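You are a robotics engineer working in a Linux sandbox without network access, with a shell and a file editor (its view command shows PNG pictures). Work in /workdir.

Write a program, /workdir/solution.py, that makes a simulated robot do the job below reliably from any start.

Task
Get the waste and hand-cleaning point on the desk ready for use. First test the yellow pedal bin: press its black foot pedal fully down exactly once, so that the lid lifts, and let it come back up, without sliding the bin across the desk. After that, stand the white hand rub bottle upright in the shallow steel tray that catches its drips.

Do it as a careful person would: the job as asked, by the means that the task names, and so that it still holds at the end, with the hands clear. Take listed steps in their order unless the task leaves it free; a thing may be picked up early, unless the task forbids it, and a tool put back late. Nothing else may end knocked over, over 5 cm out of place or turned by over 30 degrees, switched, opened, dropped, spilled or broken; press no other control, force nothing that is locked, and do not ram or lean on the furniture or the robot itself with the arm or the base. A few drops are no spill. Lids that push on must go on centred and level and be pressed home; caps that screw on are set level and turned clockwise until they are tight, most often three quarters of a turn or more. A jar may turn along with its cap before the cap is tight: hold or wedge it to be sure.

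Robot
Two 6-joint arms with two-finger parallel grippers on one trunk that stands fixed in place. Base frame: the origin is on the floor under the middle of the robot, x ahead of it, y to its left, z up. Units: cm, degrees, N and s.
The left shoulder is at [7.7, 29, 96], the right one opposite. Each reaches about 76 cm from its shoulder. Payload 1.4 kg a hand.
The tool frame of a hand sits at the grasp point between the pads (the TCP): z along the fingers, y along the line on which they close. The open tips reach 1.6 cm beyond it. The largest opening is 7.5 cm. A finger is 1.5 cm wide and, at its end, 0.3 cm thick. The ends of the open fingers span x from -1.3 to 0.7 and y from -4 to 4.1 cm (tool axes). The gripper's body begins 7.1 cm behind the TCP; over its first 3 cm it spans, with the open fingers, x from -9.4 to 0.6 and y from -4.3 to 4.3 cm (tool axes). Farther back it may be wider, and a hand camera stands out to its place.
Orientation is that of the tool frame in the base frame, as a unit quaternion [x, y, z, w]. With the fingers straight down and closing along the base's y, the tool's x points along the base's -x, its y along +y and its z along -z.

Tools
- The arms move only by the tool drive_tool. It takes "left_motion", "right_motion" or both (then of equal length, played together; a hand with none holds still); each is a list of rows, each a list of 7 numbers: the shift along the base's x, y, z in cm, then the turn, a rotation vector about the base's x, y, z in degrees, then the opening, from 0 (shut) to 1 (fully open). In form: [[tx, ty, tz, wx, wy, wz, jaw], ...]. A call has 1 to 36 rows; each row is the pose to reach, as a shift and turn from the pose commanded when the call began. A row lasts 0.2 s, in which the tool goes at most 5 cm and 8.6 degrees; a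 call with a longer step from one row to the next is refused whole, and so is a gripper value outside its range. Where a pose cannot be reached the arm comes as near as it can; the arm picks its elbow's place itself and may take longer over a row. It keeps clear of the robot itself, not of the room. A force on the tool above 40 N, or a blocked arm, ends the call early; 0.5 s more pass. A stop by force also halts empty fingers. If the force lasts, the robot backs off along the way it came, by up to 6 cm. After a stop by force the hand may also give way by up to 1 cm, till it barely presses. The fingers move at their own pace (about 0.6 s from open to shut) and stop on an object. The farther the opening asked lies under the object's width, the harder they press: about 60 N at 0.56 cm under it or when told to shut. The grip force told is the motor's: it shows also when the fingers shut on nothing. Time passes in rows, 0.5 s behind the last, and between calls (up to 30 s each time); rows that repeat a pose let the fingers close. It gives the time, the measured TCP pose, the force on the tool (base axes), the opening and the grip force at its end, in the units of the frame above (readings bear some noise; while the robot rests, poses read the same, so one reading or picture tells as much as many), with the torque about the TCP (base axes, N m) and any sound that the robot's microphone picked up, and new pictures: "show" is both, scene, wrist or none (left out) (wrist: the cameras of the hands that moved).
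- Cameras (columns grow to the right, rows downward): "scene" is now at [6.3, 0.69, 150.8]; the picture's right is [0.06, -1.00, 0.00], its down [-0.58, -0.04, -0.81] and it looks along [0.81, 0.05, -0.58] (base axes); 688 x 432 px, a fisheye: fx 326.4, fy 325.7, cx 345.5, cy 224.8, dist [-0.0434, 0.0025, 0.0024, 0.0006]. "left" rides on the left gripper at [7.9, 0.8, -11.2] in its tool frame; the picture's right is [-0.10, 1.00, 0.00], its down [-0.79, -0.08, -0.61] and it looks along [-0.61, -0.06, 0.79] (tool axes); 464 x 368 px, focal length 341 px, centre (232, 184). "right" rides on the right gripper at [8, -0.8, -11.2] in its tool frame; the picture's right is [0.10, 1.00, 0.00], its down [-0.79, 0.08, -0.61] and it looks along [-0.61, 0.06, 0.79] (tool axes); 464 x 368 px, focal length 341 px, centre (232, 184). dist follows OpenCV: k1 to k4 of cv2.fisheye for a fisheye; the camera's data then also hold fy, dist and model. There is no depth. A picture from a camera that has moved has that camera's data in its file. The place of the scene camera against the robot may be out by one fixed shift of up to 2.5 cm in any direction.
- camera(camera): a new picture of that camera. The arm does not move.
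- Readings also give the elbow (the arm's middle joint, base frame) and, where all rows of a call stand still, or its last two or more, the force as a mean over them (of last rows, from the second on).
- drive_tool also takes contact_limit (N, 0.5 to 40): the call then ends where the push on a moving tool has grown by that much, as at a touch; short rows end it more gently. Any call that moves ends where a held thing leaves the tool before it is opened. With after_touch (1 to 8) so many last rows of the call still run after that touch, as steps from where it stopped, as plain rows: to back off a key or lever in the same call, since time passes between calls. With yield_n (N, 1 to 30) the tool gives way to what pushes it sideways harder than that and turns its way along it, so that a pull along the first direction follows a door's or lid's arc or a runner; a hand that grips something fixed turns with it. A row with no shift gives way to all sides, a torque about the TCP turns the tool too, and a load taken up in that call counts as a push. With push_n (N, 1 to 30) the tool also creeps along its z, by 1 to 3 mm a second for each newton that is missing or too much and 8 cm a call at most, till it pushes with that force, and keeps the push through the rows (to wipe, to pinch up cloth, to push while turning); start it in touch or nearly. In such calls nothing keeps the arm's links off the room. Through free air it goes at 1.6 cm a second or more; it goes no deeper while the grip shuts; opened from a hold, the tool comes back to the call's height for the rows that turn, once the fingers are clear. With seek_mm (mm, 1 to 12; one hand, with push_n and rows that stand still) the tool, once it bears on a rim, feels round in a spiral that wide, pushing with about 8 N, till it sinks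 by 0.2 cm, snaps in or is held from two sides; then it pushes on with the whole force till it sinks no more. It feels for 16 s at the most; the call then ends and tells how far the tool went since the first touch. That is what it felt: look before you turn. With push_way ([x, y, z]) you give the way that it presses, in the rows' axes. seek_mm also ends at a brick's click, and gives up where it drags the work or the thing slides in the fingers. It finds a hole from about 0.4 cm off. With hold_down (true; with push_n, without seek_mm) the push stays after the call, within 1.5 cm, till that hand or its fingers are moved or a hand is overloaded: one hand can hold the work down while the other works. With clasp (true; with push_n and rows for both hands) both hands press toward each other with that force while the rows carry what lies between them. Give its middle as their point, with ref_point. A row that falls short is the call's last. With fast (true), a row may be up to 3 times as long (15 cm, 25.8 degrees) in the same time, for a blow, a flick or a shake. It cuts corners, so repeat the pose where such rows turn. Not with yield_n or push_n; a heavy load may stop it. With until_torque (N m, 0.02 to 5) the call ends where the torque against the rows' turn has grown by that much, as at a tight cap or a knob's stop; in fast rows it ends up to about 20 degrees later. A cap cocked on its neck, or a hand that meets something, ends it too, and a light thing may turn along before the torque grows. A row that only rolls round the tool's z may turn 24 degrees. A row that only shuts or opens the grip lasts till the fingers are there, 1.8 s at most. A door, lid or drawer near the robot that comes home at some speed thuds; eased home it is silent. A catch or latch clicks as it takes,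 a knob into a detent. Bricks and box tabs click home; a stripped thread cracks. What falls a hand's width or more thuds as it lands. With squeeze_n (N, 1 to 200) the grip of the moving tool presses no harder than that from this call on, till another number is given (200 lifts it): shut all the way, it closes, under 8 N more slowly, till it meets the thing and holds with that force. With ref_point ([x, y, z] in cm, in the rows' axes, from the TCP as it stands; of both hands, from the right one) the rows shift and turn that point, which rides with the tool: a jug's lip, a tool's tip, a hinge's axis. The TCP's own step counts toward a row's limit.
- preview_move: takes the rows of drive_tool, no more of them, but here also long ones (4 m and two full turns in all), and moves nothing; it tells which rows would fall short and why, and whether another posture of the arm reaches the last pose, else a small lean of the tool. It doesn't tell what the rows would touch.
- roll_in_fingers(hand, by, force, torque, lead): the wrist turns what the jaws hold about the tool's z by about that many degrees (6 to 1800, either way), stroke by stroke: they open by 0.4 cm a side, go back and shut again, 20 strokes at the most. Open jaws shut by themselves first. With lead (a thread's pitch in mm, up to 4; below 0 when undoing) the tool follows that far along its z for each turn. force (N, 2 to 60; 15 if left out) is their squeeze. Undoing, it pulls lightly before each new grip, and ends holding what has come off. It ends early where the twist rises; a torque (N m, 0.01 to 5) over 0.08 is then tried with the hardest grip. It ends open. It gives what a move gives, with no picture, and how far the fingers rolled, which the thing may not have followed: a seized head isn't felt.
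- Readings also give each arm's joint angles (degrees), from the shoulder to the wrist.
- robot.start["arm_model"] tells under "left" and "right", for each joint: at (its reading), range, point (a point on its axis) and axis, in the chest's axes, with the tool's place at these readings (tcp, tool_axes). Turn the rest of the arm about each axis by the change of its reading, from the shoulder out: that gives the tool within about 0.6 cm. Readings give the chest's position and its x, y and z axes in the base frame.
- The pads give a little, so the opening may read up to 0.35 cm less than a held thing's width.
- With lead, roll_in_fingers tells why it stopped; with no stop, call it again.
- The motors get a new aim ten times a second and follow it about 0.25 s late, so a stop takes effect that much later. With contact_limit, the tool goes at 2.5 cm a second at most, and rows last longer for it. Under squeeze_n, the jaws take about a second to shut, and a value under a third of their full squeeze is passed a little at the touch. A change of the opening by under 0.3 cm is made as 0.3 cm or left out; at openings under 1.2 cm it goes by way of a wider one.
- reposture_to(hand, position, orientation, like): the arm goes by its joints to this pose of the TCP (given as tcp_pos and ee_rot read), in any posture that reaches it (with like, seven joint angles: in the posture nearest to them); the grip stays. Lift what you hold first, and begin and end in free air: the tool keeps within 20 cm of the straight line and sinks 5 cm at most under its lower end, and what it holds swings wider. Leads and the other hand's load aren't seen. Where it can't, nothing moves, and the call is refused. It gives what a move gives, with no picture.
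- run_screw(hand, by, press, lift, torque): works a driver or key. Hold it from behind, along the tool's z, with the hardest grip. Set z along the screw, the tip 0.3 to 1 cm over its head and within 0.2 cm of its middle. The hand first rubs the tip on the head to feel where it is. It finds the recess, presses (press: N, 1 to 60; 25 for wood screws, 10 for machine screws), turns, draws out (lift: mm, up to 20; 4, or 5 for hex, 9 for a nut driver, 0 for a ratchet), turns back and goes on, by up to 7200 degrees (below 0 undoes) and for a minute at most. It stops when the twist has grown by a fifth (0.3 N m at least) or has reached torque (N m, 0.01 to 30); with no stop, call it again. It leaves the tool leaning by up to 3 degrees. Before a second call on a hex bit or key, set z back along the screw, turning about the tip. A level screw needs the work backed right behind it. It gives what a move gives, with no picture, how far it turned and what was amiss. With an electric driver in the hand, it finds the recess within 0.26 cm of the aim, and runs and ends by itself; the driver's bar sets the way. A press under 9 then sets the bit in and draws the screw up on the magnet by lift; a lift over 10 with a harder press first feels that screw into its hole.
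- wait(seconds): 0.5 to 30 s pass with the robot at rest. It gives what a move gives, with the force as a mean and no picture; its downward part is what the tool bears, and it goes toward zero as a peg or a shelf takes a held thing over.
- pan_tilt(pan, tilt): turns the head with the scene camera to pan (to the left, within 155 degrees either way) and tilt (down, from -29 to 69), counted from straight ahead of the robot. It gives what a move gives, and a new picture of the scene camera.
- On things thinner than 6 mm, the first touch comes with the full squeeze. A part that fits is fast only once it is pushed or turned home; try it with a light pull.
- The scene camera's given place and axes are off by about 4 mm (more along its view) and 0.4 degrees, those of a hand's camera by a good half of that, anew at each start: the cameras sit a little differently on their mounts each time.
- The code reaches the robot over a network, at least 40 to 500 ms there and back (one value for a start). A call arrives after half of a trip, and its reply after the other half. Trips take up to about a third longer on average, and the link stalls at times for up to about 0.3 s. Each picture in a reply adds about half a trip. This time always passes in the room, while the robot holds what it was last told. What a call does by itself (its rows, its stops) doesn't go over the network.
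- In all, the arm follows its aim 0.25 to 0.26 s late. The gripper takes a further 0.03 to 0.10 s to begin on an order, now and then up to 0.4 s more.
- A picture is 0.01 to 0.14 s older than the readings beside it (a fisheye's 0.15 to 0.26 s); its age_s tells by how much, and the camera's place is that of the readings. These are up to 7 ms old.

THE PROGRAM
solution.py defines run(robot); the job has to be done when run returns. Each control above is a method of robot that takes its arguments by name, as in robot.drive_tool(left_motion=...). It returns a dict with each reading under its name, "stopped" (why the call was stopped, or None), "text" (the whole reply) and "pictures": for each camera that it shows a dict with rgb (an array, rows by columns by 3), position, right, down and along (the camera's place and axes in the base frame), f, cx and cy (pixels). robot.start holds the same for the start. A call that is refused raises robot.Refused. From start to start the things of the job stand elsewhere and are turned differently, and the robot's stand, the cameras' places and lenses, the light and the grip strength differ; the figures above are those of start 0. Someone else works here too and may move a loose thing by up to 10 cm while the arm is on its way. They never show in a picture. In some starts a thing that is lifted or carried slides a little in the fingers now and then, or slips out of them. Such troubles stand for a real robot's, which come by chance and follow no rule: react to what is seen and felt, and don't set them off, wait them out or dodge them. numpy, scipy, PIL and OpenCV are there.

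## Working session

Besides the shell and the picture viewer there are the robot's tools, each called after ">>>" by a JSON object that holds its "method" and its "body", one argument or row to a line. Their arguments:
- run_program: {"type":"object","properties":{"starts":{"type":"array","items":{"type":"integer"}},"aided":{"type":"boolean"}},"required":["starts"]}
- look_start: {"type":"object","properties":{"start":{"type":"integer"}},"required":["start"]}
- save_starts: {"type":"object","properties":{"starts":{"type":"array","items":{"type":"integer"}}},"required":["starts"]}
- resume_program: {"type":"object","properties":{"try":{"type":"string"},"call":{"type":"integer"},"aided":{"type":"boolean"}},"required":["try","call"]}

Start 0 reads:
t: 0.0
left_tcp_pos: [30.45, 13.29, 99.05]
left_ee_rot: [0.002, 1.0, -0.003, -0.001]
left_ft_force: [-1.4, -0.1, -0.4]
left_ft_torque: [-0.04, 0.0, 0.04]
left_gripper_width: 7.5
left_finger_force: 0.1
left_joint angles: [29.9, 13.4, 0.0, 87.2, 79.4, 89.6, 29.7]
left_elbow: [13.0, 25.92, 121.7]
right_tcp_pos: [27.77, -44.1, 95.62]
right_ee_rot: [0.001, 1.0, -0.004, -0.006]
right_ft_force: [-0.1, -0.3, 0.1]
right_ft_torque: [-0.04, 0.01, -0.03]
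right_gripper_width: 7.5
right_finger_force: 0.2
right_joint angles: [-28.0, 6.1, 0.0, 103.6, 70.6, 90.6, -27.9]
right_elbow: [10.31, -32.29, 122.2]
chest position: [0.0, -0.01, 95.99]
chest axes: [[1.0, 0.0, 0.0], [0.0, 1.0, 0.0], [0.0, 0.0, 1.0]]
head pan, tilt: [3.7, 35.4]
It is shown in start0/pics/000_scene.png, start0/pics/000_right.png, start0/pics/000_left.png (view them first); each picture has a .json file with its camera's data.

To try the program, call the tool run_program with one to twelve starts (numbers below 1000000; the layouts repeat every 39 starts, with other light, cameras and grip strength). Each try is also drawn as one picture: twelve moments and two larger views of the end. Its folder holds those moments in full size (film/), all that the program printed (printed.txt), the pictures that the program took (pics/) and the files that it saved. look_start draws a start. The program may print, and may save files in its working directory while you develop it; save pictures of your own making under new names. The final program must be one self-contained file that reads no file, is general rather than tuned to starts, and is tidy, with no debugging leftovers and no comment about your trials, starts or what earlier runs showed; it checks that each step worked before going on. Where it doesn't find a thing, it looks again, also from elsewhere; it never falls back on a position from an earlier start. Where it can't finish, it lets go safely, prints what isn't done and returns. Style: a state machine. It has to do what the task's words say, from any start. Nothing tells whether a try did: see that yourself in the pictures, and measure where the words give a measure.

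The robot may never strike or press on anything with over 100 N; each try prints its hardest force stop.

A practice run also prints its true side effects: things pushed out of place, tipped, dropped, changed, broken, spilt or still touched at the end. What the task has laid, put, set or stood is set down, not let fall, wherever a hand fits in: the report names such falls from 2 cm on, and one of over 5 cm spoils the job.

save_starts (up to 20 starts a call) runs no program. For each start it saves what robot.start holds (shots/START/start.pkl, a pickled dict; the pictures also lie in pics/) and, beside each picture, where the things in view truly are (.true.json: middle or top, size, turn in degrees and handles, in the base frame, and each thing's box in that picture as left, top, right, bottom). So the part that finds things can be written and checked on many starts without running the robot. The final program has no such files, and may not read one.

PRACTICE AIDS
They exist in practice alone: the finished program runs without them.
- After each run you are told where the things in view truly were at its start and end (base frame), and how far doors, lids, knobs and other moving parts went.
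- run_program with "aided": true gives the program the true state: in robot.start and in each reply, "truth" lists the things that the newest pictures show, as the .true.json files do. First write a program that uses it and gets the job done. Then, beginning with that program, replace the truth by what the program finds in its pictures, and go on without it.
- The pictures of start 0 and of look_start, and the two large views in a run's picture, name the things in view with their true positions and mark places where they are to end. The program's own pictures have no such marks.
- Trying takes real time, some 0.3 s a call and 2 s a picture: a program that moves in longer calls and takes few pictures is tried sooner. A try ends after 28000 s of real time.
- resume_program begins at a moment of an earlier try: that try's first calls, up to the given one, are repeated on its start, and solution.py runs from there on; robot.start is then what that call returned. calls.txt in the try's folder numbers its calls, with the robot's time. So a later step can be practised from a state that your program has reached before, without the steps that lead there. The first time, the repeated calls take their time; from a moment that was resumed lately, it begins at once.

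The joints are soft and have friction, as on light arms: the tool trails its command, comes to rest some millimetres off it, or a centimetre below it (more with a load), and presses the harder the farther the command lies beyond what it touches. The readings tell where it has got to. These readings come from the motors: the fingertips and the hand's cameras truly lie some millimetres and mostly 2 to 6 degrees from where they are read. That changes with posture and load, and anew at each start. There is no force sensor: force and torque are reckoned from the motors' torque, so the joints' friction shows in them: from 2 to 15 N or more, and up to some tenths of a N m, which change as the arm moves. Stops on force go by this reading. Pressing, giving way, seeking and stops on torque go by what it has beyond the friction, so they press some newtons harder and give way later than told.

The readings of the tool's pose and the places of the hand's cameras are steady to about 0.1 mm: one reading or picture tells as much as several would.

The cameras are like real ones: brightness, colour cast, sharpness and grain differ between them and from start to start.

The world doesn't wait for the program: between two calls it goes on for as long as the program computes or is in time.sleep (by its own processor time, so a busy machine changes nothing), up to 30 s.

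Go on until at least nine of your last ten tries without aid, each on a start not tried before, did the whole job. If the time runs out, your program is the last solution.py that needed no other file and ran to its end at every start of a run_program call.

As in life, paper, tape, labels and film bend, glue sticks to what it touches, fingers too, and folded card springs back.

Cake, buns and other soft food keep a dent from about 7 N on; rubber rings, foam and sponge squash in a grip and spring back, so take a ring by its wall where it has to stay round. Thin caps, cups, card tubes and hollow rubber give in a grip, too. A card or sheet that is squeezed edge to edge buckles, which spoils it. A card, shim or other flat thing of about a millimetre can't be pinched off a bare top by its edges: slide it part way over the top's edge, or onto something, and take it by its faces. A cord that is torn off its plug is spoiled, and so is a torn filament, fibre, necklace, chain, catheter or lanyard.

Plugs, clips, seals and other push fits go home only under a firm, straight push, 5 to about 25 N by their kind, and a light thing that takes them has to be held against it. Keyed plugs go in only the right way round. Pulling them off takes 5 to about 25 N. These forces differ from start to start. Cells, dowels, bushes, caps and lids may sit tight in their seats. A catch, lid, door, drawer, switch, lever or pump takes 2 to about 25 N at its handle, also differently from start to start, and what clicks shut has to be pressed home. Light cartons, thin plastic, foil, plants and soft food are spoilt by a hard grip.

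```bash
cd /workdir; ls -laR . | head -50; cat start0/pics/*.json; nproc; python3 -c "import cv2, numpy, scipy; print(cv2.__version__, numpy.__version__, scipy.__version__)"; python3 --version
```

```text
.:
total 16
drwxr-xr-x  4 agent agent 4096 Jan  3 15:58 .
drwxr-xr-x 22 root  root  4096 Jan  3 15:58 ..
drwxr-xr-x  2 agent agent 4096 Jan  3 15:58 pics
drwxr-xr-x  3 agent agent 4096 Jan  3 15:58 start0

./pics:
total 8
drwxr-xr-x 2 agent agent 4096 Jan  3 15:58 .
drwxr-xr-x 4 agent agent 4096 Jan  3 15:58 ..

./start0:
total 12
drwxr-xr-x 3 agent agent 4096 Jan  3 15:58 .
drwxr-xr-x 4 agent agent 4096 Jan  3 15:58 ..
drwxr-xr-x 2 agent agent 4096 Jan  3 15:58 pics

./start0/pics:
total 700
drwxr-xr-x 2 agent agent   4096 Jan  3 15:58 .
drwxr-xr-x 3 agent agent   4096 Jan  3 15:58 ..
-rw-r--r-- 1 agent agent    196 Jan  1  1970 000_left.json
-rw-r--r-- 1 agent agent 185441 Jan  1  1970 000_left.png
-rw-r--r-- 1 agent agent    195 Jan  1  1970 000_right.json
-rw-r--r-- 1 agent agent 170846 Jan  1  1970 000_right.png
-rw-r--r-- 1 agent agent    264 Jan  1  1970 000_scene.json
-rw-r--r-- 1 agent agent 335787 Jan  1  1970 000_scene.png
{"position": [22.59, 14.28, 110.32], "right": [0.101, 0.9948, -0.0074], "down": [0.7879, -0.0755, 0.611], "along": [0.6074, -0.0675, -0.7916], "f": 341.4, "cx": 232.0, "cy": 184.0, "age_s": 0.118}{"position": [19.9, -44.69, 106.99], "right": [-0.0958, 0.9954, -0.0059], "down": [0.7937, 0.08, 0.6029], "along": [0.6005, 0.0531, -0.7978], "f": 341.4, "cx": 232.0, "cy": 184.0, "age_s": 0.119}{"position": [6.3, 0.69, 150.8], "right": [0.0639, -0.998, 0.0], "down": [-0.5782, -0.037, -0.815], "along": [0.8134, 0.052, -0.5794], "f": 326.4, "cx": 345.5, "cy": 224.8, "fy": 325.7, "dist": [-0.0434, 0.0025, 0.0024, 0.0006], "model": "fisheye", "age_s":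 0.246}2
4.12.0 2.3.5 1.16.1
Python 3.13.15
```

View /workdir/start0/pics/000_scene.png

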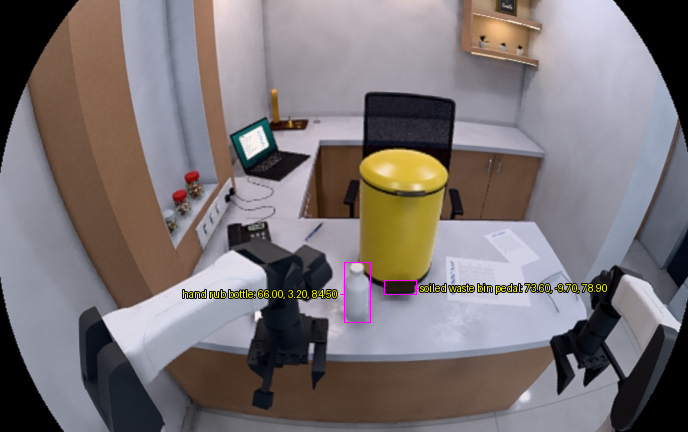

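View /workdir/start0/pics/000_right.png

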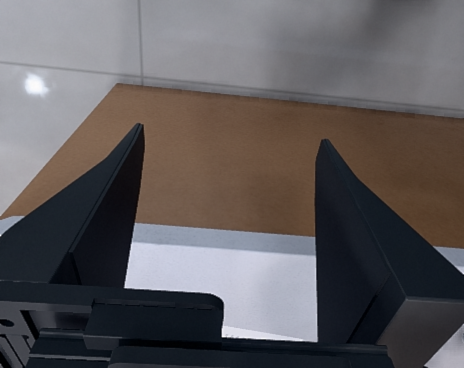

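View /workdir/start0/pics/000_left.png

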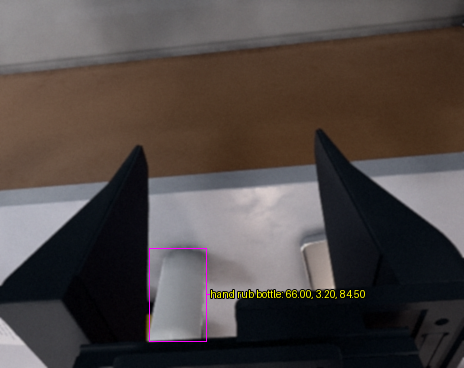

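>>> {"method": "save_starts", "body": {
  "starts": [0,1,2,3,4,5,6,7,8,9,10,11,12,13,14,15,16,17,18,19]
}}

```text
shots/0: start.pkl, pics/000_scene.true.json, pics/000_right.true.json, pics/000_left.true.json
shots/1: start.pkl, pics/000_scene.true.json, pics/000_right.true.json, pics/000_left.true.json
shots/2: start.pkl, pics/000_scene.true.json, pics/000_right.true.json, pics/000_left.true.json
shots/3: start.pkl, pics/000_scene.true.json, pics/000_right.true.json, pics/000_left.true.json
shots/4: start.pkl, pics/000_scene.true.json, pics/000_right.true.json, pics/000_left.true.json
shots/5: start.pkl, pics/000_scene.true.json, pics/000_right.true.json, pics/000_left.true.json
shots/6: start.pkl, pics/000_scene.true.json, pics/000_right.true.json, pics/000_left.true.json
shots/7: start.pkl, pics/000_scene.true.json, pics/000_right.true.json, pics/000_left.true.json
shots/8: start.pkl, pics/000_scene.true.json, pics/000_right.true.json, pics/000_left.true.json
shots/9: start.pkl, pics/000_scene.true.json, pics/000_right.true.json, pics/000_left.true.json
shots/10: start.pkl, pics/000_scene.true.json, pics/000_right.true.json, pics/000_left.true.json
shots/11: start.pkl, pics/000_scene.true.json, pics/000_right.true.json, pics/000_left.true.json
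shots/12: start.pkl, pics/000_scene.true.json, pics/000_right.true.json, pics/000_left.true.json
shots/13: start.pkl, pics/000_scene.true.json, pics/000_right.true.json, pics/000_left.true.json
shots/14: start.pkl, pics/000_scene.true.json, pics/000_right.true.json, pics/000_left.true.json
shots/15: start.pkl, pics/000_scene.true.json, pics/000_right.true.json, pics/000_left.true.json
shots/16: start.pkl, pics/000_scene.true.json, pics/000_right.true.json, pics/000_left.true.json
shots/17: start.pkl, pics/000_scene.true.json, pics/000_right.true.json, pics/000_left.true.json
shots/18: start.pkl, pics/000_scene.true.json, pics/000_right.true.json, pics/000_left.true.json
shots/19: start.pkl, pics/000_scene.true.json, pics/000_right.true.json, pics/000_left.true.json
```

>>> {"method": "look_start", "body": {
  "start": 1
}}

```text
t: 0.0
left_tcp_pos: [30.91, 12.92, 95.99]
left_ee_rot: [0.001, 1.0, -0.001, 0.006]
left_ft_force: [0.2, 0.9, 0.4]
left_ft_torque: [0.0, 0.01, 0.01]
left_gripper_width: 7.51
left_finger_force: 0.0
left_joint angles: [30.4, 14.2, 0.0, 93.0, 72.1, 90.2, 30.2]
left_elbow: [13.31, 25.7, 121.59]
right_tcp_pos: [26.93, -45.66, 95.8]
right_ee_rot: [0.001, 1.0, -0.005, 0.0]
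right_ft_force: [0.5, -0.7, -0.6]
right_ft_torque: [0.0, 0.0, 0.03]
right_gripper_width: 7.51
right_finger_force: 0.0
right_joint angles: [-31.5, 5.6, 0.0, 103.8, 70.4, 90.5, -31.4]
right_elbow: [9.89, -32.4, 122.32]
chest position: [-0.01, 0.01, 95.99]
chest axes: [[1.0, 0.0004, 0.0], [-0.0004, 1.0, 0.0], [0.0, 0.0, 1.0]]
head pan, tilt: [-11.9, 52.4]
pictures: runs/002_start1/pics/000_scene.png, runs/002_start1/pics/000_right.png, runs/002_start1/pics/000_left.png
```

```bash
cd /workdir; for s in 0 1 2; do for c in scene left right; do echo $s $c; cat shots/$s/pics/000_$c.true.json; echo; done; done; python3 -c "
import pickle
d=pickle.load(open('shots/0/start.pkl','rb'))
for k,v in d.items():
    if k=='pictures':
        for c,p in v.items(): print(c,{a:(b if a!='rgb' else b.shape) for a,b in p.items()})
    else: print(k,':',repr(v))
"
```

```text
0 scene
{"time_s": 0.0, "things": [{"name": "soiled waste bin pedal", "centre": [73.6, -9.7, 78.9], "handles": [[73.3, -9.7, 79.4]], "moves": "turns", "axis": [0.04, -1.0, 0.0], "pivot": [98.1, -8.8, 78.6], "now": -0.0, "shut_open": [0.0, 6.0], "box": [384, 280, 416, 294]}, {"name": "hand rub bottle", "centre": [66.0, 3.2, 84.5], "size": [6.8, 6.8, 19.0], "yaw": 83.0, "tilt": 0, "foot_top_z": [75.0, 94.0], "box": [344, 262, 370, 322]}]}
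0 left
{"time_s": 0.0, "things": [{"name": "soiled waste bin pedal", "centre": [73.6, -9.7, 78.9], "handles": [[73.3, -9.7, 79.4]], "moves": "turns", "axis": [0.04, -1.0, 0.0], "pivot": [98.1, -8.8, 78.6], "now": -0.0, "shut_open": [0.0, 6.0]}, {"name": "hand rub bottle", "centre": [66.0, 3.2, 84.5], "size": [6.8, 6.8, 19.0], "yaw": 83.0, "tilt": 0, "foot_top_z": [75.0, 94.0], "box": [149, 248, 206, 341]}]}
0 right
{"time_s": 0.0, "things": [{"name": "soiled waste bin pedal", "centre": [73.6, -9.7, 78.9], "handles": [[73.3, -9.7, 79.4]], "moves": "turns", "axis": [0.04, -1.0, 0.0], "pivot": [98.1, -8.8, 78.6], "now": -0.0, "shut_open": [0.0, 6.0]}, {"name": "hand rub bottle", "centre": [66.0, 3.2, 84.5], "size": [6.8, 6.8, 19.0], "yaw": 83.0, "tilt": 0, "foot_top_z": [75.0, 94.0]}]}
1 scene
{"time_s": 0.0, "things": [{"name": "soiled waste bin pedal", "centre": [63.7, -17.7, 78.9], "handles": [[63.4, -17.8, 79.4]], "moves": "turns", "axis": [0.04, -1.0, 0.0], "pivot": [88.1, -16.6, 78.6], "now": -0.0, "shut_open": [0.0, 6.0], "box": [343, 193, 377, 213]}, {"name": "hand rub bottle", "centre": [59.2, 4.9, 84.5], "size": [6.8, 6.8, 19.0], "yaw": 99.0, "tilt": 0, "foot_top_z": [75.0, 94.0], "box": [262, 183, 295, 246]}, {"name": "instrument tray", "top": [53.6, 19.1, 75.3], "size": [18.0, 10.0], "yaw": 174.0}, {"name": "instrument tray", "centre": [53.6, 19.1, 75.9], "size": [20.0, 12.0, 1.8], "yaw": 174.0, "tilt": 0, "foot_top_z": [75.0, 76.8], "box": [208, 228, 258, 298]}]}
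1 left
{"time_s": 0.0, "things": [{"name": "soiled waste bin pedal", "centre": [63.7, -17.7, 78.9], "handles": [[63.4, -17.8, 79.4]], "moves": "turns", "axis": [0.04, -1.0, 0.0], "pivot": [88.1, -16.6, 78.6], "now": -0.0, "shut_open": [0.0, 6.0]}, {"name": "hand rub bottle", "centre": [59.2, 4.9, 84.5], "size": [6.8, 6.8, 19.0], "yaw": 99.0, "tilt": 0, "foot_top_z": [75.0, 94.0], "box": [143, 249, 209, 347]}, {"name": "instrument tray", "top": [53.6, 19.1, 75.3], "size": [18.0, 10.0], "yaw": 174.0}, {"name": "instrument tray", "centre": [53.6, 19.1, 75.9], "size": [20.0, 12.0, 1.8], "yaw": 174.0, "tilt": 0, "foot_top_z": [75.0, 76.8], "box": [239, 157, 330, 287]}]}
1 right
{"time_s": 0.0, "things": [{"name": "soiled waste bin pedal", "centre": [63.7, -17.7, 78.9], "handles": [[63.4, -17.8, 79.4]], "moves": "turns", "axis": [0.04, -1.0, 0.0], "pivot": [88.1, -16.6, 78.6], "now": -0.0, "shut_open": [0.0, 6.0]}, {"name": "hand rub bottle", "centre": [59.2, 4.9, 84.5], "size": [6.8, 6.8, 19.0], "yaw": 99.0, "tilt": 0, "foot_top_z": [75.0, 94.0]}, {"name": "instrument tray", "top": [53.6, 19.1, 75.3], "size": [18.0, 10.0], "yaw": 174.0}, {"name": "instrument tray", "centre": [53.6, 19.1, 75.9], "size": [20.0, 12.0, 1.8], "yaw": 174.0, "tilt": 0, "foot_top_z": [75.0, 76.8]}]}
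2 scene
{"time_s": 0.0, "things": [{"name": "soiled waste bin pedal", "centre": [70.4, -14.6, 78.9], "handles": [[70.1, -14.6, 79.4]], "moves": "turns", "axis": [0.0, -1.0, 0.0], "pivot": [94.9, -14.5, 78.6], "now": -0.0, "shut_open": [0.0, 6.0], "box": [408, 120, 441, 137]}, {"name": "hand rub bottle", "centre": [60.9, -3.3, 84.5], "size": [6.8, 6.8, 19.0], "yaw": 56.0, "tilt": 0, "foot_top_z": [75.0, 94.0], "box": [370, 104, 402, 168]}, {"name": "instrument tray", "top": [61.8, 14.2, 75.3], "size": [18.0, 10.0], "yaw": 143.0}, {"name": "instrument tray", "centre": [61.8, 14.2, 75.9], "size": [20.0, 12.0, 1.8], "yaw": 143.0, "tilt": 0, "foot_top_z": [75.0, 76.8], "box": [294, 120, 359, 182]}]}
2 left
{"time_s": 0.0, "things": [{"name": "soiled waste bin pedal", "centre": [70.4, -14.6, 78.9], "handles": [[70.1, -14.6, 79.4]], "moves": "turns", "axis": [0.0, -1.0, 0.0], "pivot": [94.9, -14.5, 78.6], "now": -0.0, "shut_open": [0.0, 6.0]}, {"name": "hand rub bottle", "centre": [60.9, -3.3, 84.5], "size": [6.8, 6.8, 19.0], "yaw": 56.0, "tilt": 0, "foot_top_z": [75.0, 94.0]}, {"name": "instrument tray", "top": [61.8, 14.2, 75.3], "size": [18.0, 10.0], "yaw": 143.0}, {"name": "instrument tray", "centre": [61.8, 14.2, 75.9], "size": [20.0, 12.0, 1.8], "yaw": 143.0, "tilt": 0, "foot_top_z": [75.0, 76.8], "box": [182, 197, 315, 303]}]}
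2 right
{"time_s": 0.0, "things": [{"name": "soiled waste bin pedal", "centre": [70.4, -14.6, 78.9], "handles": [[70.1, -14.6, 79.4]], "moves": "turns", "axis": [0.0, -1.0, 0.0], "pivot": [94.9, -14.5, 78.6], "now": -0.0, "shut_open": [0.0, 6.0]}, {"name": "hand rub bottle", "centre": [60.9, -3.3, 84.5], "size": [6.8, 6.8, 19.0], "yaw": 56.0, "tilt": 0, "foot_top_z": [75.0, 94.0], "box": [459, 276, 464, 286]}, {"name": "instrument tray", "top": [61.8, 14.2, 75.3], "size": [18.0, 10.0], "yaw": 143.0}, {"name": "instrument tray", "centre": [61.8, 14.2, 75.9], "size": [20.0, 12.0, 1.8], "yaw": 143.0, "tilt": 0, "foot_top_z": [75.0, 76.8]}]}
stopped : None
text : 't: 0.0\nleft_tcp_pos: [30.45, 13.29, 99.05]\nleft_ee_rot: [0.002, 1.0, -0.003, -0.001]\nleft_ft_force: [-1.4, -0.1, -0.4]\nleft_ft_torque: [-0.04, 0.0, 0.04]\nleft_gripper_width: 7.5\nleft_finger_force: 0.1\nleft_joint angles: [29.9, 13.4, 0.0, 87.2, 79.4, 89.6, 29.7]\nleft_elbow: [13.0, 25.92, 121.7]\nright_tcp_pos: [27.77, -44.1, 95.62]\nright_ee_rot: [0.001, 1.0, -0.004, -0.006]\nright_ft_force: [-0.1, -0.3, 0.1]\nright_ft_torque: [-0.04, 0.01, -0.03]\nright_gripper_width: 7.5\nright_finger_force: 0.2\nright_joint angles: [-28.0, 6.1, 0.0, 103.6, 70.6, 90.6, -27.9]\nright_elbow: [10.31, -32.29, 122.2]\nchest position: [0.0, -0.01, 95.99]\nchest axes: [[1.0, 0.0, 0.0], [0.0, 1.0, 0.0], [0.0, 0.0, 1.0]]\nhead pan, tilt: [3.7, 35.4]'
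t : 0.0
left_tcp_pos : [30.45, 13.29, 99.05]
left_ee_rot : [0.002, 1.0, -0.003, -0.001]
left_ft_force : [-1.4, -0.1, -0.4]
left_ft_torque : [-0.04, 0.0, 0.04]
left_gripper_width : 7.5
left_finger_force : 0.1
left_joint angles : [29.9, 13.4, 0.0, 87.2, 79.4, 89.6, 29.7]
left_elbow : [13.0, 25.92, 121.7]
right_tcp_pos : [27.77, -44.1, 95.62]
right_ee_rot : [0.001, 1.0, -0.004, -0.006]
right_ft_force : [-0.1, -0.3, 0.1]
right_ft_torque : [-0.04, 0.01, -0.03]
right_gripper_width : 7.5
right_finger_force : 0.2
right_joint angles : [-28.0, 6.1, 0.0, 103.6, 70.6, 90.6, -27.9]
right_elbow : [10.31, -32.29, 122.2]
chest position : [0.0, -0.01, 95.99]
chest axes : [[1.0, 0.0, 0.0], [0.0, 1.0, 0.0], [0.0, 0.0, 1.0]]
head pan, tilt : [3.7, 35.4]
scene {'position': array([  6.3 ,   0.69, 150.8 ]), 'right': array([ 0.0639, -0.998 ,  0.    ]), 'down': array([-0.5782, -0.037 , -0.815 ]), 'along': array([ 0.8134,  0.052 , -0.5794]), 'f': 326.4, 'cx': 345.5, 'cy': 224.8, 'fy': 325.7, 'dist': array([-0.0434,  0.0025,  0.0024,  0.0006]), 'model': 'fisheye', 'age_s': 0.246, 'rgb': (432, 688, 3)}
right {'position': array([ 19.9 , -44.69, 106.99]), 'right': array([-0.0958,  0.9954, -0.0059]), 'down': array([0.7937, 0.08  , 0.6029]), 'along': array([ 0.6005,  0.0531, -0.7978]), 'f': 341.4, 'cx': 232.0, 'cy': 184.0, 'age_s': 0.119, 'rgb': (368, 464, 3)}
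left {'position': array([ 22.59,  14.28, 110.32]), 'right': array([ 0.101 ,  0.9948, -0.0074]), 'down': array([ 0.7879, -0.0755,  0.611 ]), 'along': array([ 0.6074, -0.0675, -0.7916]), 'f': 341.4, 'cx': 232.0, 'cy': 184.0, 'age_s': 0.118, 'rgb': (368, 464, 3)}
arm_model : {'left': {'at': [29.89, 13.43, 0.0, 87.15, 79.35, 89.6, 29.66], 'range': [[-148.0, 173.0], [-88.0, 118.0], [0.0, 0.0], [2.0, 175.0], [-88.0, 88.0], [2.0, 178.0], [-118.0, 118.0]], 'point': [[6.0, 30.0, -4.09], [7.73, 29.0, 0.0], [7.73, 29.0, 0.0], [13.05, 25.95, 25.68], [34.88, 13.39, 27.08], [38.32, 11.42, 19.68], [34.88, 13.37, 16.15]], 'axis': [[0.0, 0.0, -1.0], [0.4984, 0.867, 0.0], [0.0, 0.0, 0.0], [0.4984, 0.867, 0.0], [0.4984, 0.867, 0.0], [0.867, -0.4984, 0.0011], [0.0025, 0.0066, 1.0]], 'slides': [False, False, False, False, False, False, False], 'tcp': [30.45, 13.3, 3.06], 'tool_axes': [[-1.0, 0.004, 0.0025], [0.004, 1.0, -0.0066], [-0.0025, -0.0066, -1.0]]}, 'right': {'at': [-27.98, 6.13, 0.0, 103.63, 70.64, 90.65, -27.87], 'range': [[-148.0, 173.0], [-88.0, 118.0], [0.0, 0.0], [2.0, 175.0], [-88.0, 88.0], [2.0, 178.0], [-118.0, 118.0]], 'point': [[6.0, -30.0, -4.09], [7.77, -30.94, 0.0], [7.77, -30.94, 0.0], [10.26, -32.26, 26.25], [32.41, -44.03, 23.61], [35.85, -45.86, 16.18], [32.32, -44.03, 12.68]], 'axis': [[0.0, 0.0, 1.0], [0.4692, 0.8831, 0.0], [0.0, 0.0, 0.0], [0.4692, 0.8831, 0.0], [0.4692, 0.8831, 0.0], [-0.8831, 0.4692, 0.0072], [-0.0117, -0.0066, -0.9999]], 'slides': [False, False, False, False, False, False, False], 'tcp': [27.77, -44.11, -0.37], 'tool_axes': [[-0.9999, 0.002, 0.0116], [0.0019, 1.0, -0.0066], [-0.0117, -0.0066, -0.9999]]}}
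```

```bash
cd /workdir; mkdir -p dev view; cat > dev/mont.py <<'E'
import sys, cv2, numpy as np
def mont(ims, cols, out, labels=None, scale=1.0):
    ims=[cv2.resize(i,None,fx=scale,fy=scale,interpolation=cv2.INTER_AREA if scale<1 else cv2.INTER_CUBIC) if scale!=1 else i.copy() for i in ims]
    h=max(i.shape[0] for i in ims); w=max(i.shape[1] for i in ims)
    rows=(len(ims)+cols-1)//cols
    M=np.zeros((rows*h,cols*w,3),np.uint8)
    for k,i in enumerate(ims):
        if labels: cv2.putText(i,str(labels[k]),(4,16),cv2.FONT_HERSHEY_SIMPLEX,0.5,(0,0,255),2)
        M[k//cols*h:k//cols*h+i.shape[0],k%cols*w:k%cols*w+i.shape[1]]=i
    cv2.imwrite(out,M)
if __name__=='__main__':
    out=sys.argv[1]; cols=int(sys.argv[2]); sc=float(sys.argv[3]); fs=sys.argv[4:]
    mont([cv2.imread(f) for f in fs],cols,out,[f.replace('pics/','').replace('runs/','').replace('.png','') for f in fs],sc)
E
python3 dev/mont.py view/m1.png 3 0.9 $(for s in 1 2 3 4 5 6 7 8 9; do echo shots/$s/pics/000_scene.png; done)
python3 dev/mont.py view/m2.png 3 0.9 $(for s in 10 11 12 13 14 15 16 17 18; do echo shots/$s/pics/000_scene.png; done)
```

```text
(no output)
```

View /workdir/view/m1.png

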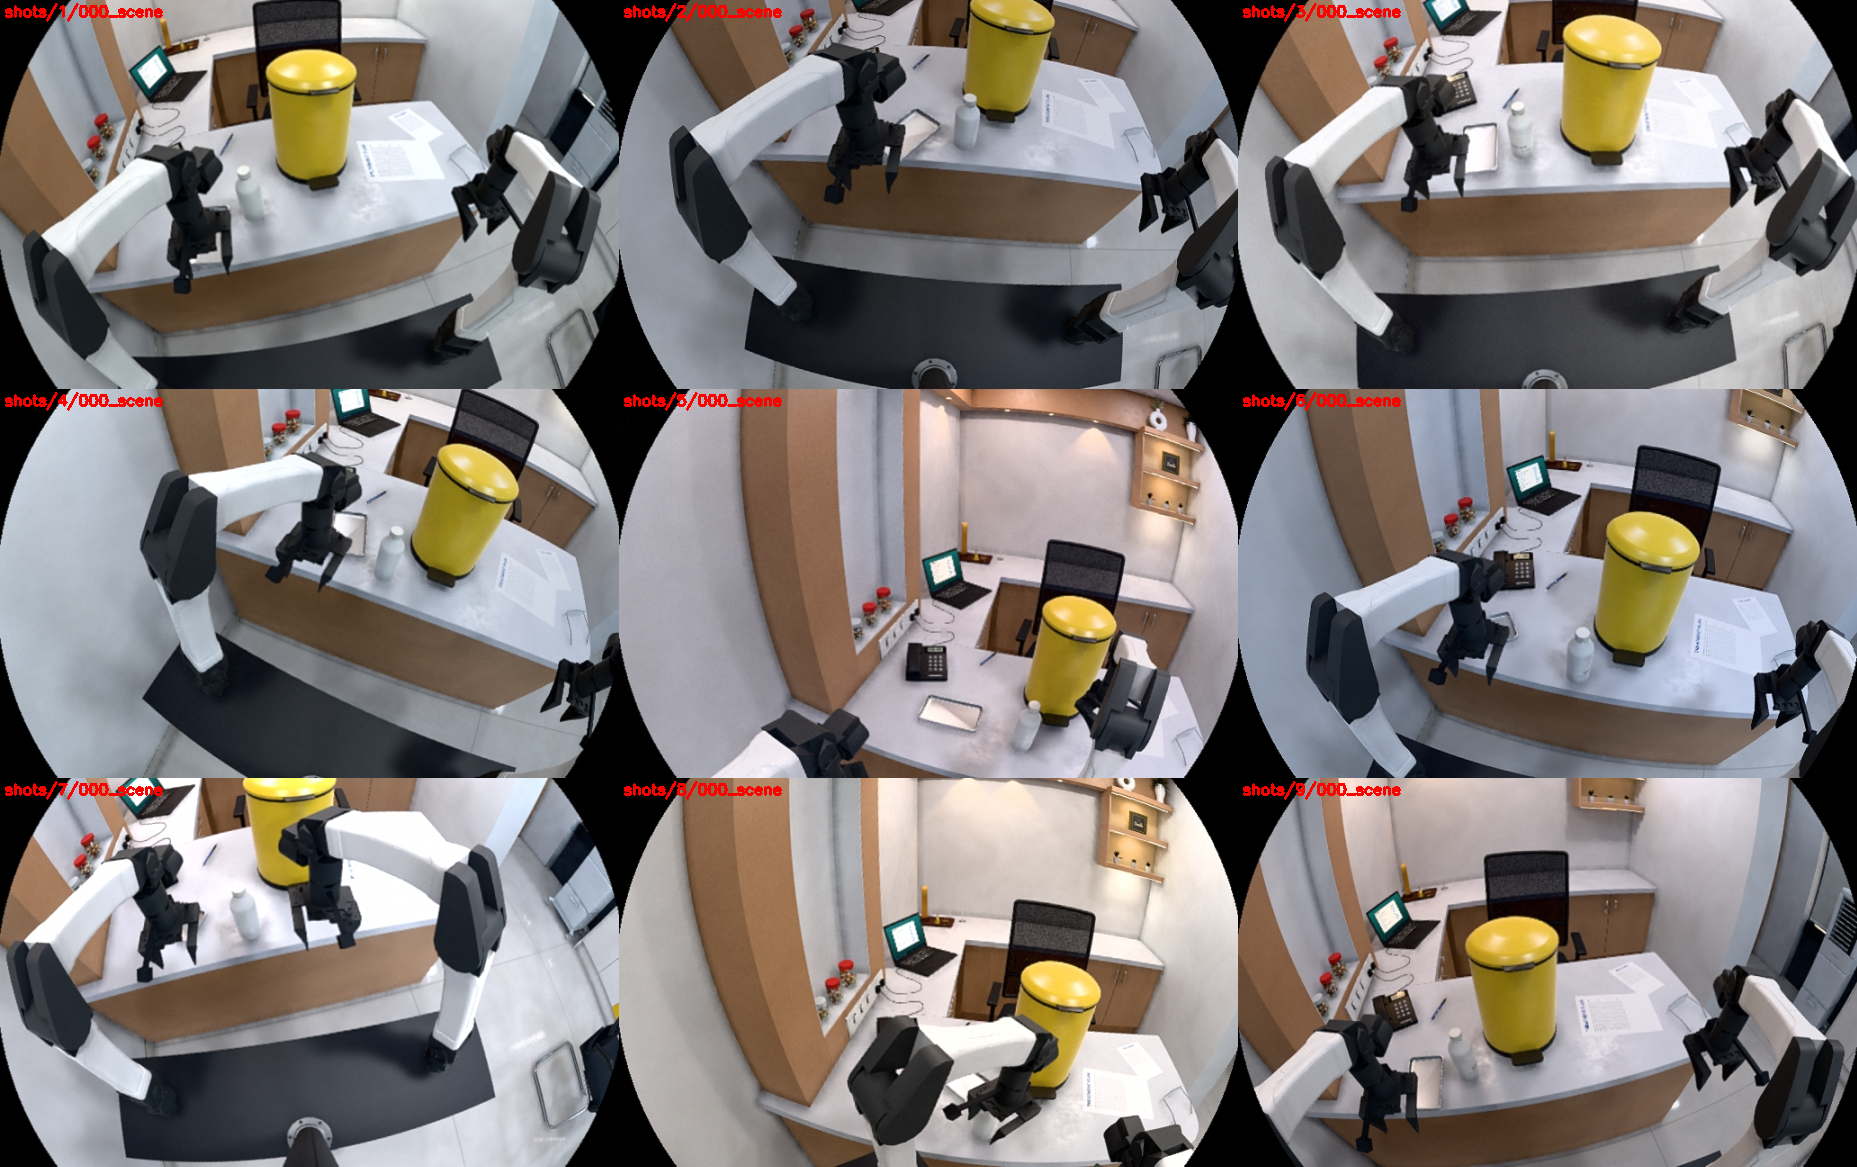

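```bash
cd /workdir; cat > dev/stats.py <<'E'
import json,pickle,glob,os,numpy as np
for s in sorted(int(x) for x in os.listdir('shots')):
    d=pickle.load(open(f'shots/{s}/start.pkl','rb'))
    T=json.load(open(f'shots/{s}/pics/000_scene.true.json'))['things']
    o=f'{s:3d} '
    for t in T:
        if 'pedal' in t['name']:
            a=np.array(t['pivot'])-t['centre']
            o+=f"ped {t['centre']} dir {np.degrees(np.arctan2(a[1],a[0])):.0f} L{np.hypot(*a[:2]):.1f} {t['shut_open']} "
        elif 'bottle' in t['name']: o+=f"bot {t['centre']} {t['size']} "
        elif 'centre' in t and 'tray' in t['name']: o+=f"tray {t['centre']} {t['size']} {t['yaw']} "
        elif 'tray' not in t['name']: o+=str(t)
    print(o)
    print('      L',d['left_tcp_pos'],np.round(d['left_ee_rot'],2),'R',d['right_tcp_pos'],np.round(d['right_ee_rot'],2),d['head pan, tilt'],d['pictures']['scene']['position'],d['pictures']['scene']['f'],d['pictures']['left']['f'])
E
python3 dev/stats.py
```

```text
  0 ped [73.6, -9.7, 78.9] dir 2 L24.5 [0.0, 6.0] bot [66.0, 3.2, 84.5] [6.8, 6.8, 19.0] 
      L [30.45, 13.29, 99.05] [ 0.  1. -0. -0.] R [27.77, -44.1, 95.62] [ 0.    1.   -0.   -0.01] [3.7, 35.4] [  6.3    0.69 150.8 ] 326.4 341.4
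  1 ped [63.7, -17.7, 78.9] dir 3 L24.4 [0.0, 6.0] bot [59.2, 4.9, 84.5] [6.8, 6.8, 19.0] tray [53.6, 19.1, 75.9] [20.0, 12.0, 1.8] 174.0 
      L [30.91, 12.92, 95.99] [ 0.    1.   -0.    0.01] R [26.93, -45.66, 95.8] [ 0.  1. -0.  0.] [-11.9, 52.4] [  4.28  -1.88 147.82] 326.4 341.4
  2 ped [70.4, -14.6, 78.9] dir 0 L24.5 [0.0, 6.0] bot [60.9, -3.3, 84.5] [6.8, 6.8, 19.0] tray [61.8, 14.2, 75.9] [20.0, 12.0, 1.8] 143.0 
      L [29.48, 15.46, 99.0] [ 0.  1. -0. -0.] R [25.9, -46.62, 97.99] [ 0.  1. -0. -0.] [5.6, 62.5] [  2.95   0.73 146.34] 326.4 341.4
  3 ped [53.9, -22.7, 78.9] dir -2 L24.5 [0.0, 6.0] bot [61.6, 1.7, 84.5] [6.8, 6.8, 19.0] tray [63.9, 15.4, 75.9] [20.0, 12.0, 1.8] 0.0 
      L [35.27, 17.79, 95.99] [0. 1. 0. 0.] R [25.82, -47.06, 99.42] [ 0.    1.   -0.01 -0.  ] [-5.2, 61.0] [  3.2   -0.7  146.55] 326.4 341.4
  4 ped [64.2, -8.0, 78.9] dir 5 L24.5 [0.0, 6.0] bot [59.4, 9.3, 84.5] [6.8, 6.8, 19.0] tray [69.1, 25.5, 75.9] [20.0, 12.0, 1.8] -161.0 
      L [32.99, 21.98, 95.93] [-0.  1.  0.  0.] R [28.37, -43.55, 95.79] [ 0.  1. -0. -0.] [28.7, 57.3] [  2.75   4.02 147.06] 326.4 341.4
  5 ped [37.3, -68.6, 78.9] dir -47 L24.5 [0.0, 6.0] bot [38.7, -54.7, 84.5] [6.8, 6.8, 19.0] {'name': 'soiled waste bin', 'centre': [47.5, -79.6, 92.2], 'size': [25.0, 25.0, 34.5], 'yaw': -137.0, 'tilt': 0, 'foot_top_z': [75.0, 109.5], 'box': [446, 248, 551, 376]}{'name': 'treatment plan sheet', 'centre': [15.1, -91.7, 75.0], 'corners': [[33.3, -92.5, 75.1], [22.0, -74.8, 75.0], [-3.1, -90.8, 75.0], [8.3, -108.5, 75.1]], 'top_z': 75.2, 'own_corners': [[-3.1, -90.8, 75.0], [8.3, -108.5, 75.1], [33.3, -92.5, 75.1], [22.0, -74.8, 75.0]], 'lies_open': 1.0, 'box': [567, 356, 620, 425]}{'name': 'soiled waste bin lid', 'centre': [47.4, -79.5, 111.3], 'handles': [[38.2, -69.5, 110.1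]], 'moves': 'turns', 'axis': [0.74, 0.68, 0.0], 'pivot': [55.9, -88.8, 109.9], 'now': -0.0, 'shut_open': [0.0, 94.0], 'box': [469, 230, 554, 288]}
      L [27.33, -0.5, 98.49] [0. 1. 0. 0.] R [18.59, -62.72, 96.07] [ 0.    1.   -0.01 -0.  ] [-27.2, 25.4] [  5.69  -5.29 152.77] 326.4 341.4
  6 ped [55.8, -11.8, 78.9] dir -3 L24.5 [0.0, 6.0] bot [50.4, 2.4, 84.5] [6.8, 6.8, 19.0] tray [59.1, 33.7, 75.9] [20.0, 12.0, 1.8] -58.0 
      L [32.17, 22.94, 95.9] [-0.  1. -0.  0.] R [28.25, -43.07, 95.59] [ 0.  1. -0. -0.] [11.3, 42.4] [  5.47   2.02 149.51] 326.4 341.4
  7 ped [63.1, -9.9, 78.9] dir 4 L24.5 [0.0, 6.0] bot [52.8, 7.6, 84.5] [6.8, 6.8, 19.0] tray [61.8, 32.1, 75.9] [20.0, 12.0, 1.8] -121.0 
      L [33.31, 21.25, 95.92] [0. 1. 0. 0.] R [31.97, -9.18, 95.97] [-0.    1.    0.01  0.  ] [-10.3, 65.3] [  2.42  -1.27 145.99] 326.4 341.4
  8 ped [60.3, 36.6, 78.9] dir 47 L24.5 [0.0, 6.0] bot [37.9, 38.6, 84.5] [6.8, 6.8, 19.0] tray [44.5, 60.1, 75.9] [20.0, 12.0, 1.8] -81.0 
      L [28.41, 31.42, 95.88] [0. 1. 0. 0.] R [27.08, 2.18, 96.03] [-0.  1.  0. -0.] [57.8, 29.9] [  1.44   9.57 151.87] 326.4 341.4
  9 ped [59.3, -1.2, 78.9] dir 6 L24.5 [0.0, 6.0] bot [57.4, 17.2, 84.5] [6.8, 6.8, 19.0] tray [53.6, 31.1, 75.9] [20.0, 12.0, 1.8] 4.0 
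      L [28.64, 26.9, 95.83] [ 0.  1. -0. -0.] R [29.93, -40.42, 98.78] [ 0.  1. -0. -0.] [-7.3, 37.3] [  6.08  -1.36 150.45] 326.4 341.4
 10 ped [58.8, -14.1, 78.9] dir 2 L24.5 [0.0, 6.0] bot [55.0, -5.0, 84.5] [6.8, 6.8, 19.0] tray [63.1, 24.4, 75.9] [20.0, 12.0, 1.8] -148.0 
      L [29.98, 14.61, 102.68] [ 0.  1. -0. -0.] R [26.76, -45.74, 98.66] [ 0.  1. -0. -0.] [23.3, 68.8] [  1.41   2.58 145.57] 326.4 341.4
 11 ped [68.0, -18.7, 78.9] dir -3 L24.5 [0.0, 6.0] bot [63.7, -8.0, 84.5] [6.8, 6.8, 19.0] tray [64.3, 17.0, 75.9] [20.0, 12.0, 1.8] 56.0 
      L [30.42, 13.29, 95.97] [ 0.  1. -0.  0.] R [25.45, -47.32, 95.75] [ 0.    1.   -0.01  0.  ] [-9.1, 52.5] [  4.34  -1.43 147.79] 326.4 341.4
 12 ped [60.4, -19.7, 78.9] dir 1 L24.5 [0.0, 6.0] bot [65.0, 6.2, 84.5] [6.8, 6.8, 19.0] 
      L [29.7, 15.41, 99.82] [ 0.    1.   -0.    0.01] R [27.13, -45.44, 95.75] [ 0.  1. -0.  0.] [6.4, 47.3] [  5.07   1.09 148.66] 326.4 341.4
 13 ped [55.4, -24.6, 78.9] dir -5 L24.5 [0.0, 6.0] bot [64.4, -7.0, 84.5] [6.8, 6.8, 19.0] tray [65.8, 13.2, 75.9] [20.0, 12.0, 1.8] 122.0 
      L [32.47, 8.29, 95.94] [-0.  1.  0.  0.] R [24.58, -48.26, 100.88] [ 0.  1. -0. -0.] [-13.4, 68.8] [  1.77  -1.51 145.57] 326.4 341.4
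 14 ped [74.2, -13.1, 78.9] dir 3 L24.5 [0.0, 6.0] bot [64.0, 0.3, 84.5] [6.8, 6.8, 19.0] 
      L [25.29, 9.79, 101.21] [ 0.  1.  0. -0.] R [30.2, -14.3, 98.0] [0. 1. 0. 0.] [4.2, 56.0] [  3.95   0.62 147.26] 326.4 341.4
 15 ped [63.9, -5.1, 78.9] dir 7 L24.6 [0.0, 6.0] bot [55.8, 6.7, 84.5] [6.8, 6.8, 19.0] tray [61.2, 34.0, 75.9] [20.0, 12.0, 1.8] -179.0 
      L [31.13, 24.66, 96.03] [-0.    1.    0.    0.01] R [32.28, -8.7, 95.95] [-0.  1. -0.  0.] [-1.8, 46.2] [  5.24  -0.31 148.83] 326.4 341.4
 16 ped [60.5, -6.9, 78.9] dir 4 L24.6 [0.0, 6.0] bot [55.3, 8.2, 84.5] [6.8, 6.8, 19.0] tray [62.0, 27.9, 75.9] [20.0, 12.0, 1.8] 76.0 
      L [37.24, 26.48, 95.99] [-0.  1.  0.  0.] R [28.74, -42.68, 100.14] [ 0.  1. -0.  0.] [7.4, 59.7] [  3.35   1.03 146.72] 326.4 341.4
 17 ped [56.3, -13.3, 78.9] dir 1 L24.5 [0.0, 6.0] bot [54.7, 4.4, 84.5] [6.8, 6.8, 19.0] tray [60.4, 17.3, 75.9] [20.0, 12.0, 1.8] -8.0 
      L [30.25, 13.81, 95.93] [ 0.  1. -0. -0.] R [27.06, -45.35, 95.82] [ 0.  1. -0. -0.] [0.9, 52.9] [4.4000e+00 1.4000e-01 1.4773e+02] 326.4 341.4
 18 ped [63.3, -9.1, 78.9] dir 2 L24.5 [0.0, 6.0] bot [57.2, 6.0, 84.5] [6.8, 6.8, 19.0] tray [60.2, 31.2, 75.9] [20.0, 12.0, 1.8] 148.0 
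      L [31.38, 24.07, 95.91] [0. 1. 0. 0.] R [28.45, -43.07, 95.71] [ 0.  1. -0. -0.] [35.7, 41.0] [  3.87   6.08 149.77] 326.4 341.4
 19 ped [51.9, -23.3, 78.9] dir -3 L24.5 [0.0, 6.0] bot [57.0, -4.4, 84.5] [6.8, 6.8, 19.0] tray [61.1, 13.8, 75.9] [20.0, 12.0, 1.8] 42.0 
      L [30.62, 12.86, 95.92] [ 0.  1. -0. -0.] R [25.02, -48.25, 95.85] [ 0.  1. -0. -0.] [-20.2, 64.6] [  2.19  -2.5  146.07] 326.4 341.4
```

View /workdir/view/m2.png

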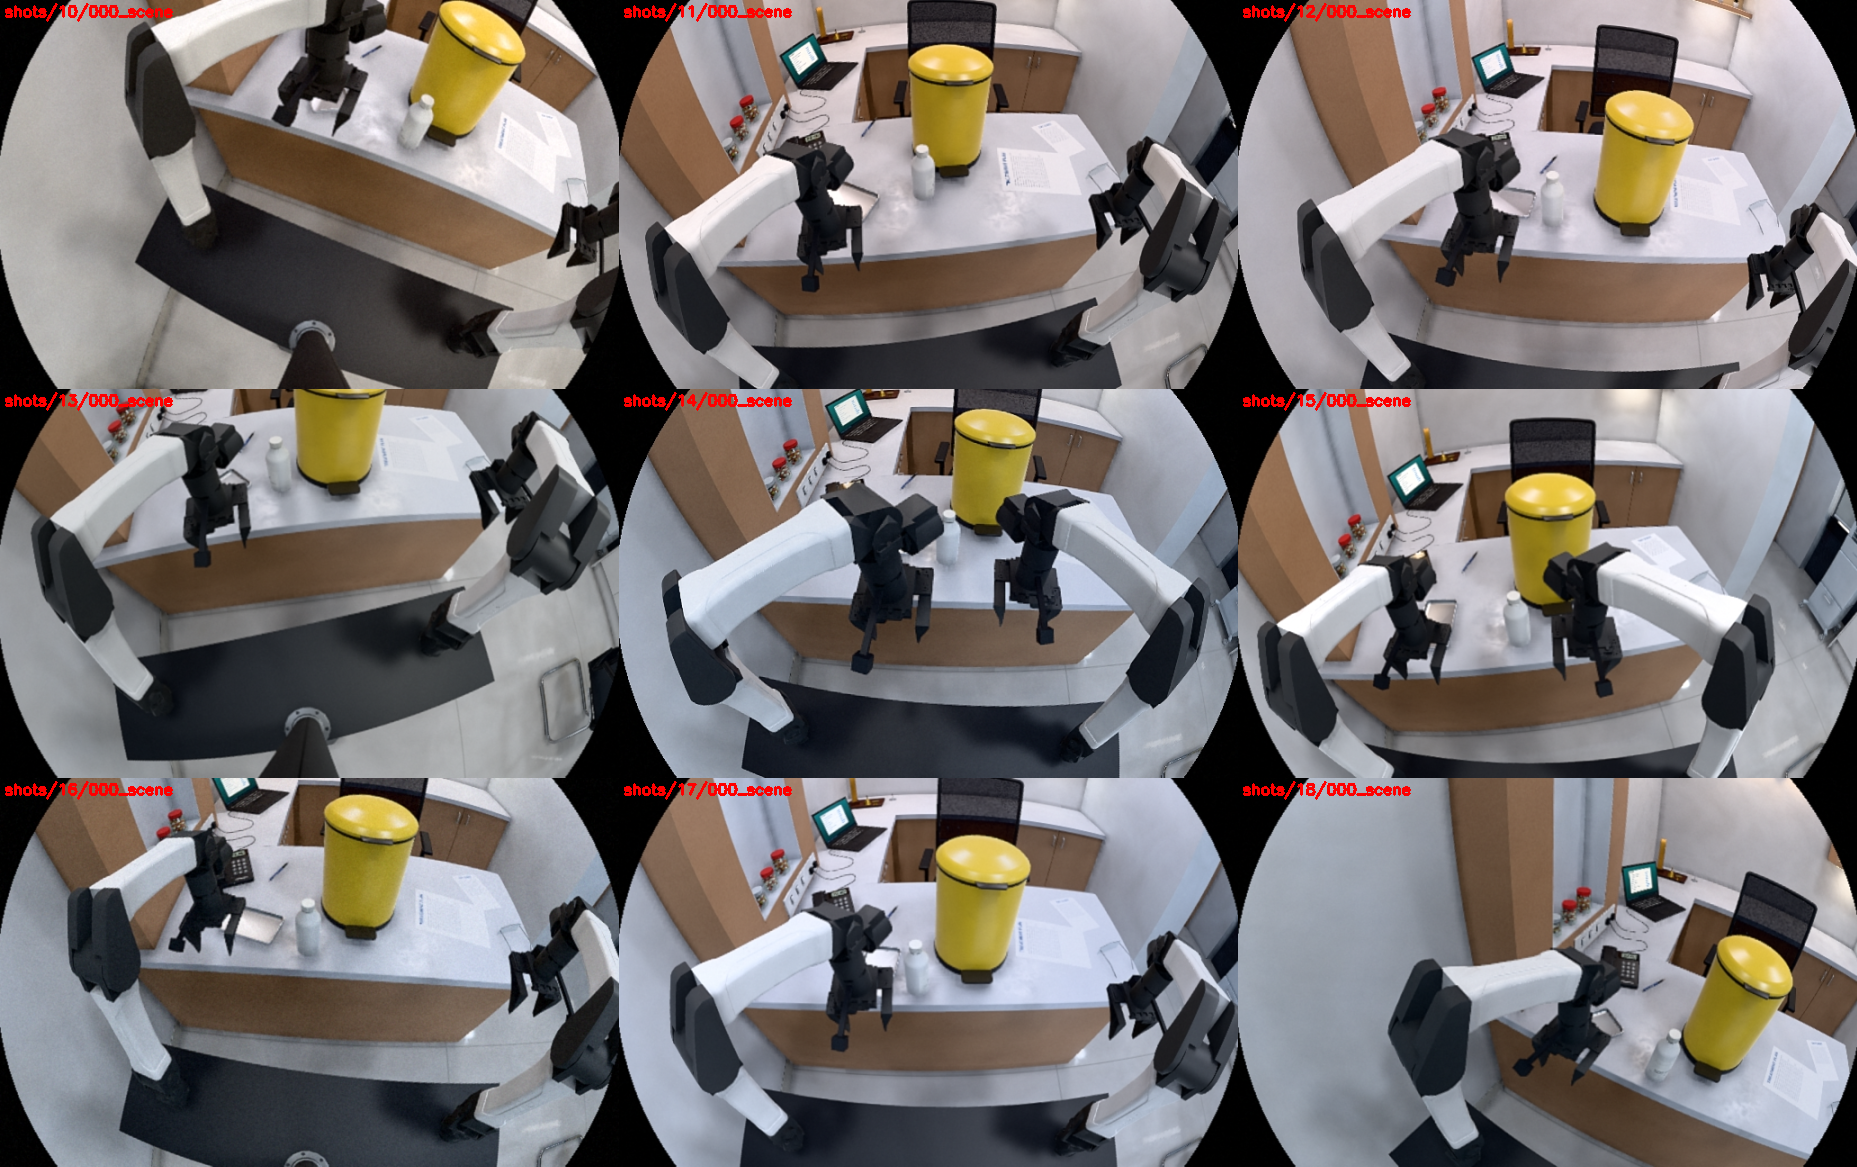

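>>> {"method": "save_starts", "body": {
  "starts": [20,21,22,23,24,25,26,27,28,29,30,31,32,33,34,35,36,37,38]
}}

```text
shots/20: start.pkl, pics/000_scene.true.json, pics/000_right.true.json, pics/000_left.true.json
shots/21: start.pkl, pics/000_scene.true.json, pics/000_right.true.json, pics/000_left.true.json
shots/22: start.pkl, pics/000_scene.true.json, pics/000_right.true.json, pics/000_left.true.json
shots/23: start.pkl, pics/000_scene.true.json, pics/000_right.true.json, pics/000_left.true.json
shots/24: start.pkl, pics/000_scene.true.json, pics/000_right.true.json, pics/000_left.true.json
shots/25: start.pkl, pics/000_scene.true.json, pics/000_right.true.json, pics/000_left.true.json
shots/26: start.pkl, pics/000_scene.true.json, pics/000_right.true.json, pics/000_left.true.json
shots/27: start.pkl, pics/000_scene.true.json, pics/000_right.true.json, pics/000_left.true.json
shots/28: start.pkl, pics/000_scene.true.json, pics/000_right.true.json, pics/000_left.true.json
shots/29: start.pkl, pics/000_scene.true.json, pics/000_right.true.json, pics/000_left.true.json
shots/30: start.pkl, pics/000_scene.true.json, pics/000_right.true.json, pics/000_left.true.json
shots/31: start.pkl, pics/000_scene.true.json, pics/000_right.true.json, pics/000_left.true.json
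shots/32: start.pkl, pics/000_scene.true.json, pics/000_right.true.json, pics/000_left.true.json
shots/33: start.pkl, pics/000_scene.true.json, pics/000_right.true.json, pics/000_left.true.json
shots/34: start.pkl, pics/000_scene.true.json, pics/000_right.true.json, pics/000_left.true.json
shots/35: start.pkl, pics/000_scene.true.json, pics/000_right.true.json, pics/000_left.true.json
shots/36: start.pkl, pics/000_scene.true.json, pics/000_right.true.json, pics/000_left.true.json
shots/37: start.pkl, pics/000_scene.true.json, pics/000_right.true.json, pics/000_left.true.json
shots/38: start.pkl, pics/000_scene.true.json, pics/000_right.true.json, pics/000_left.true.json
```

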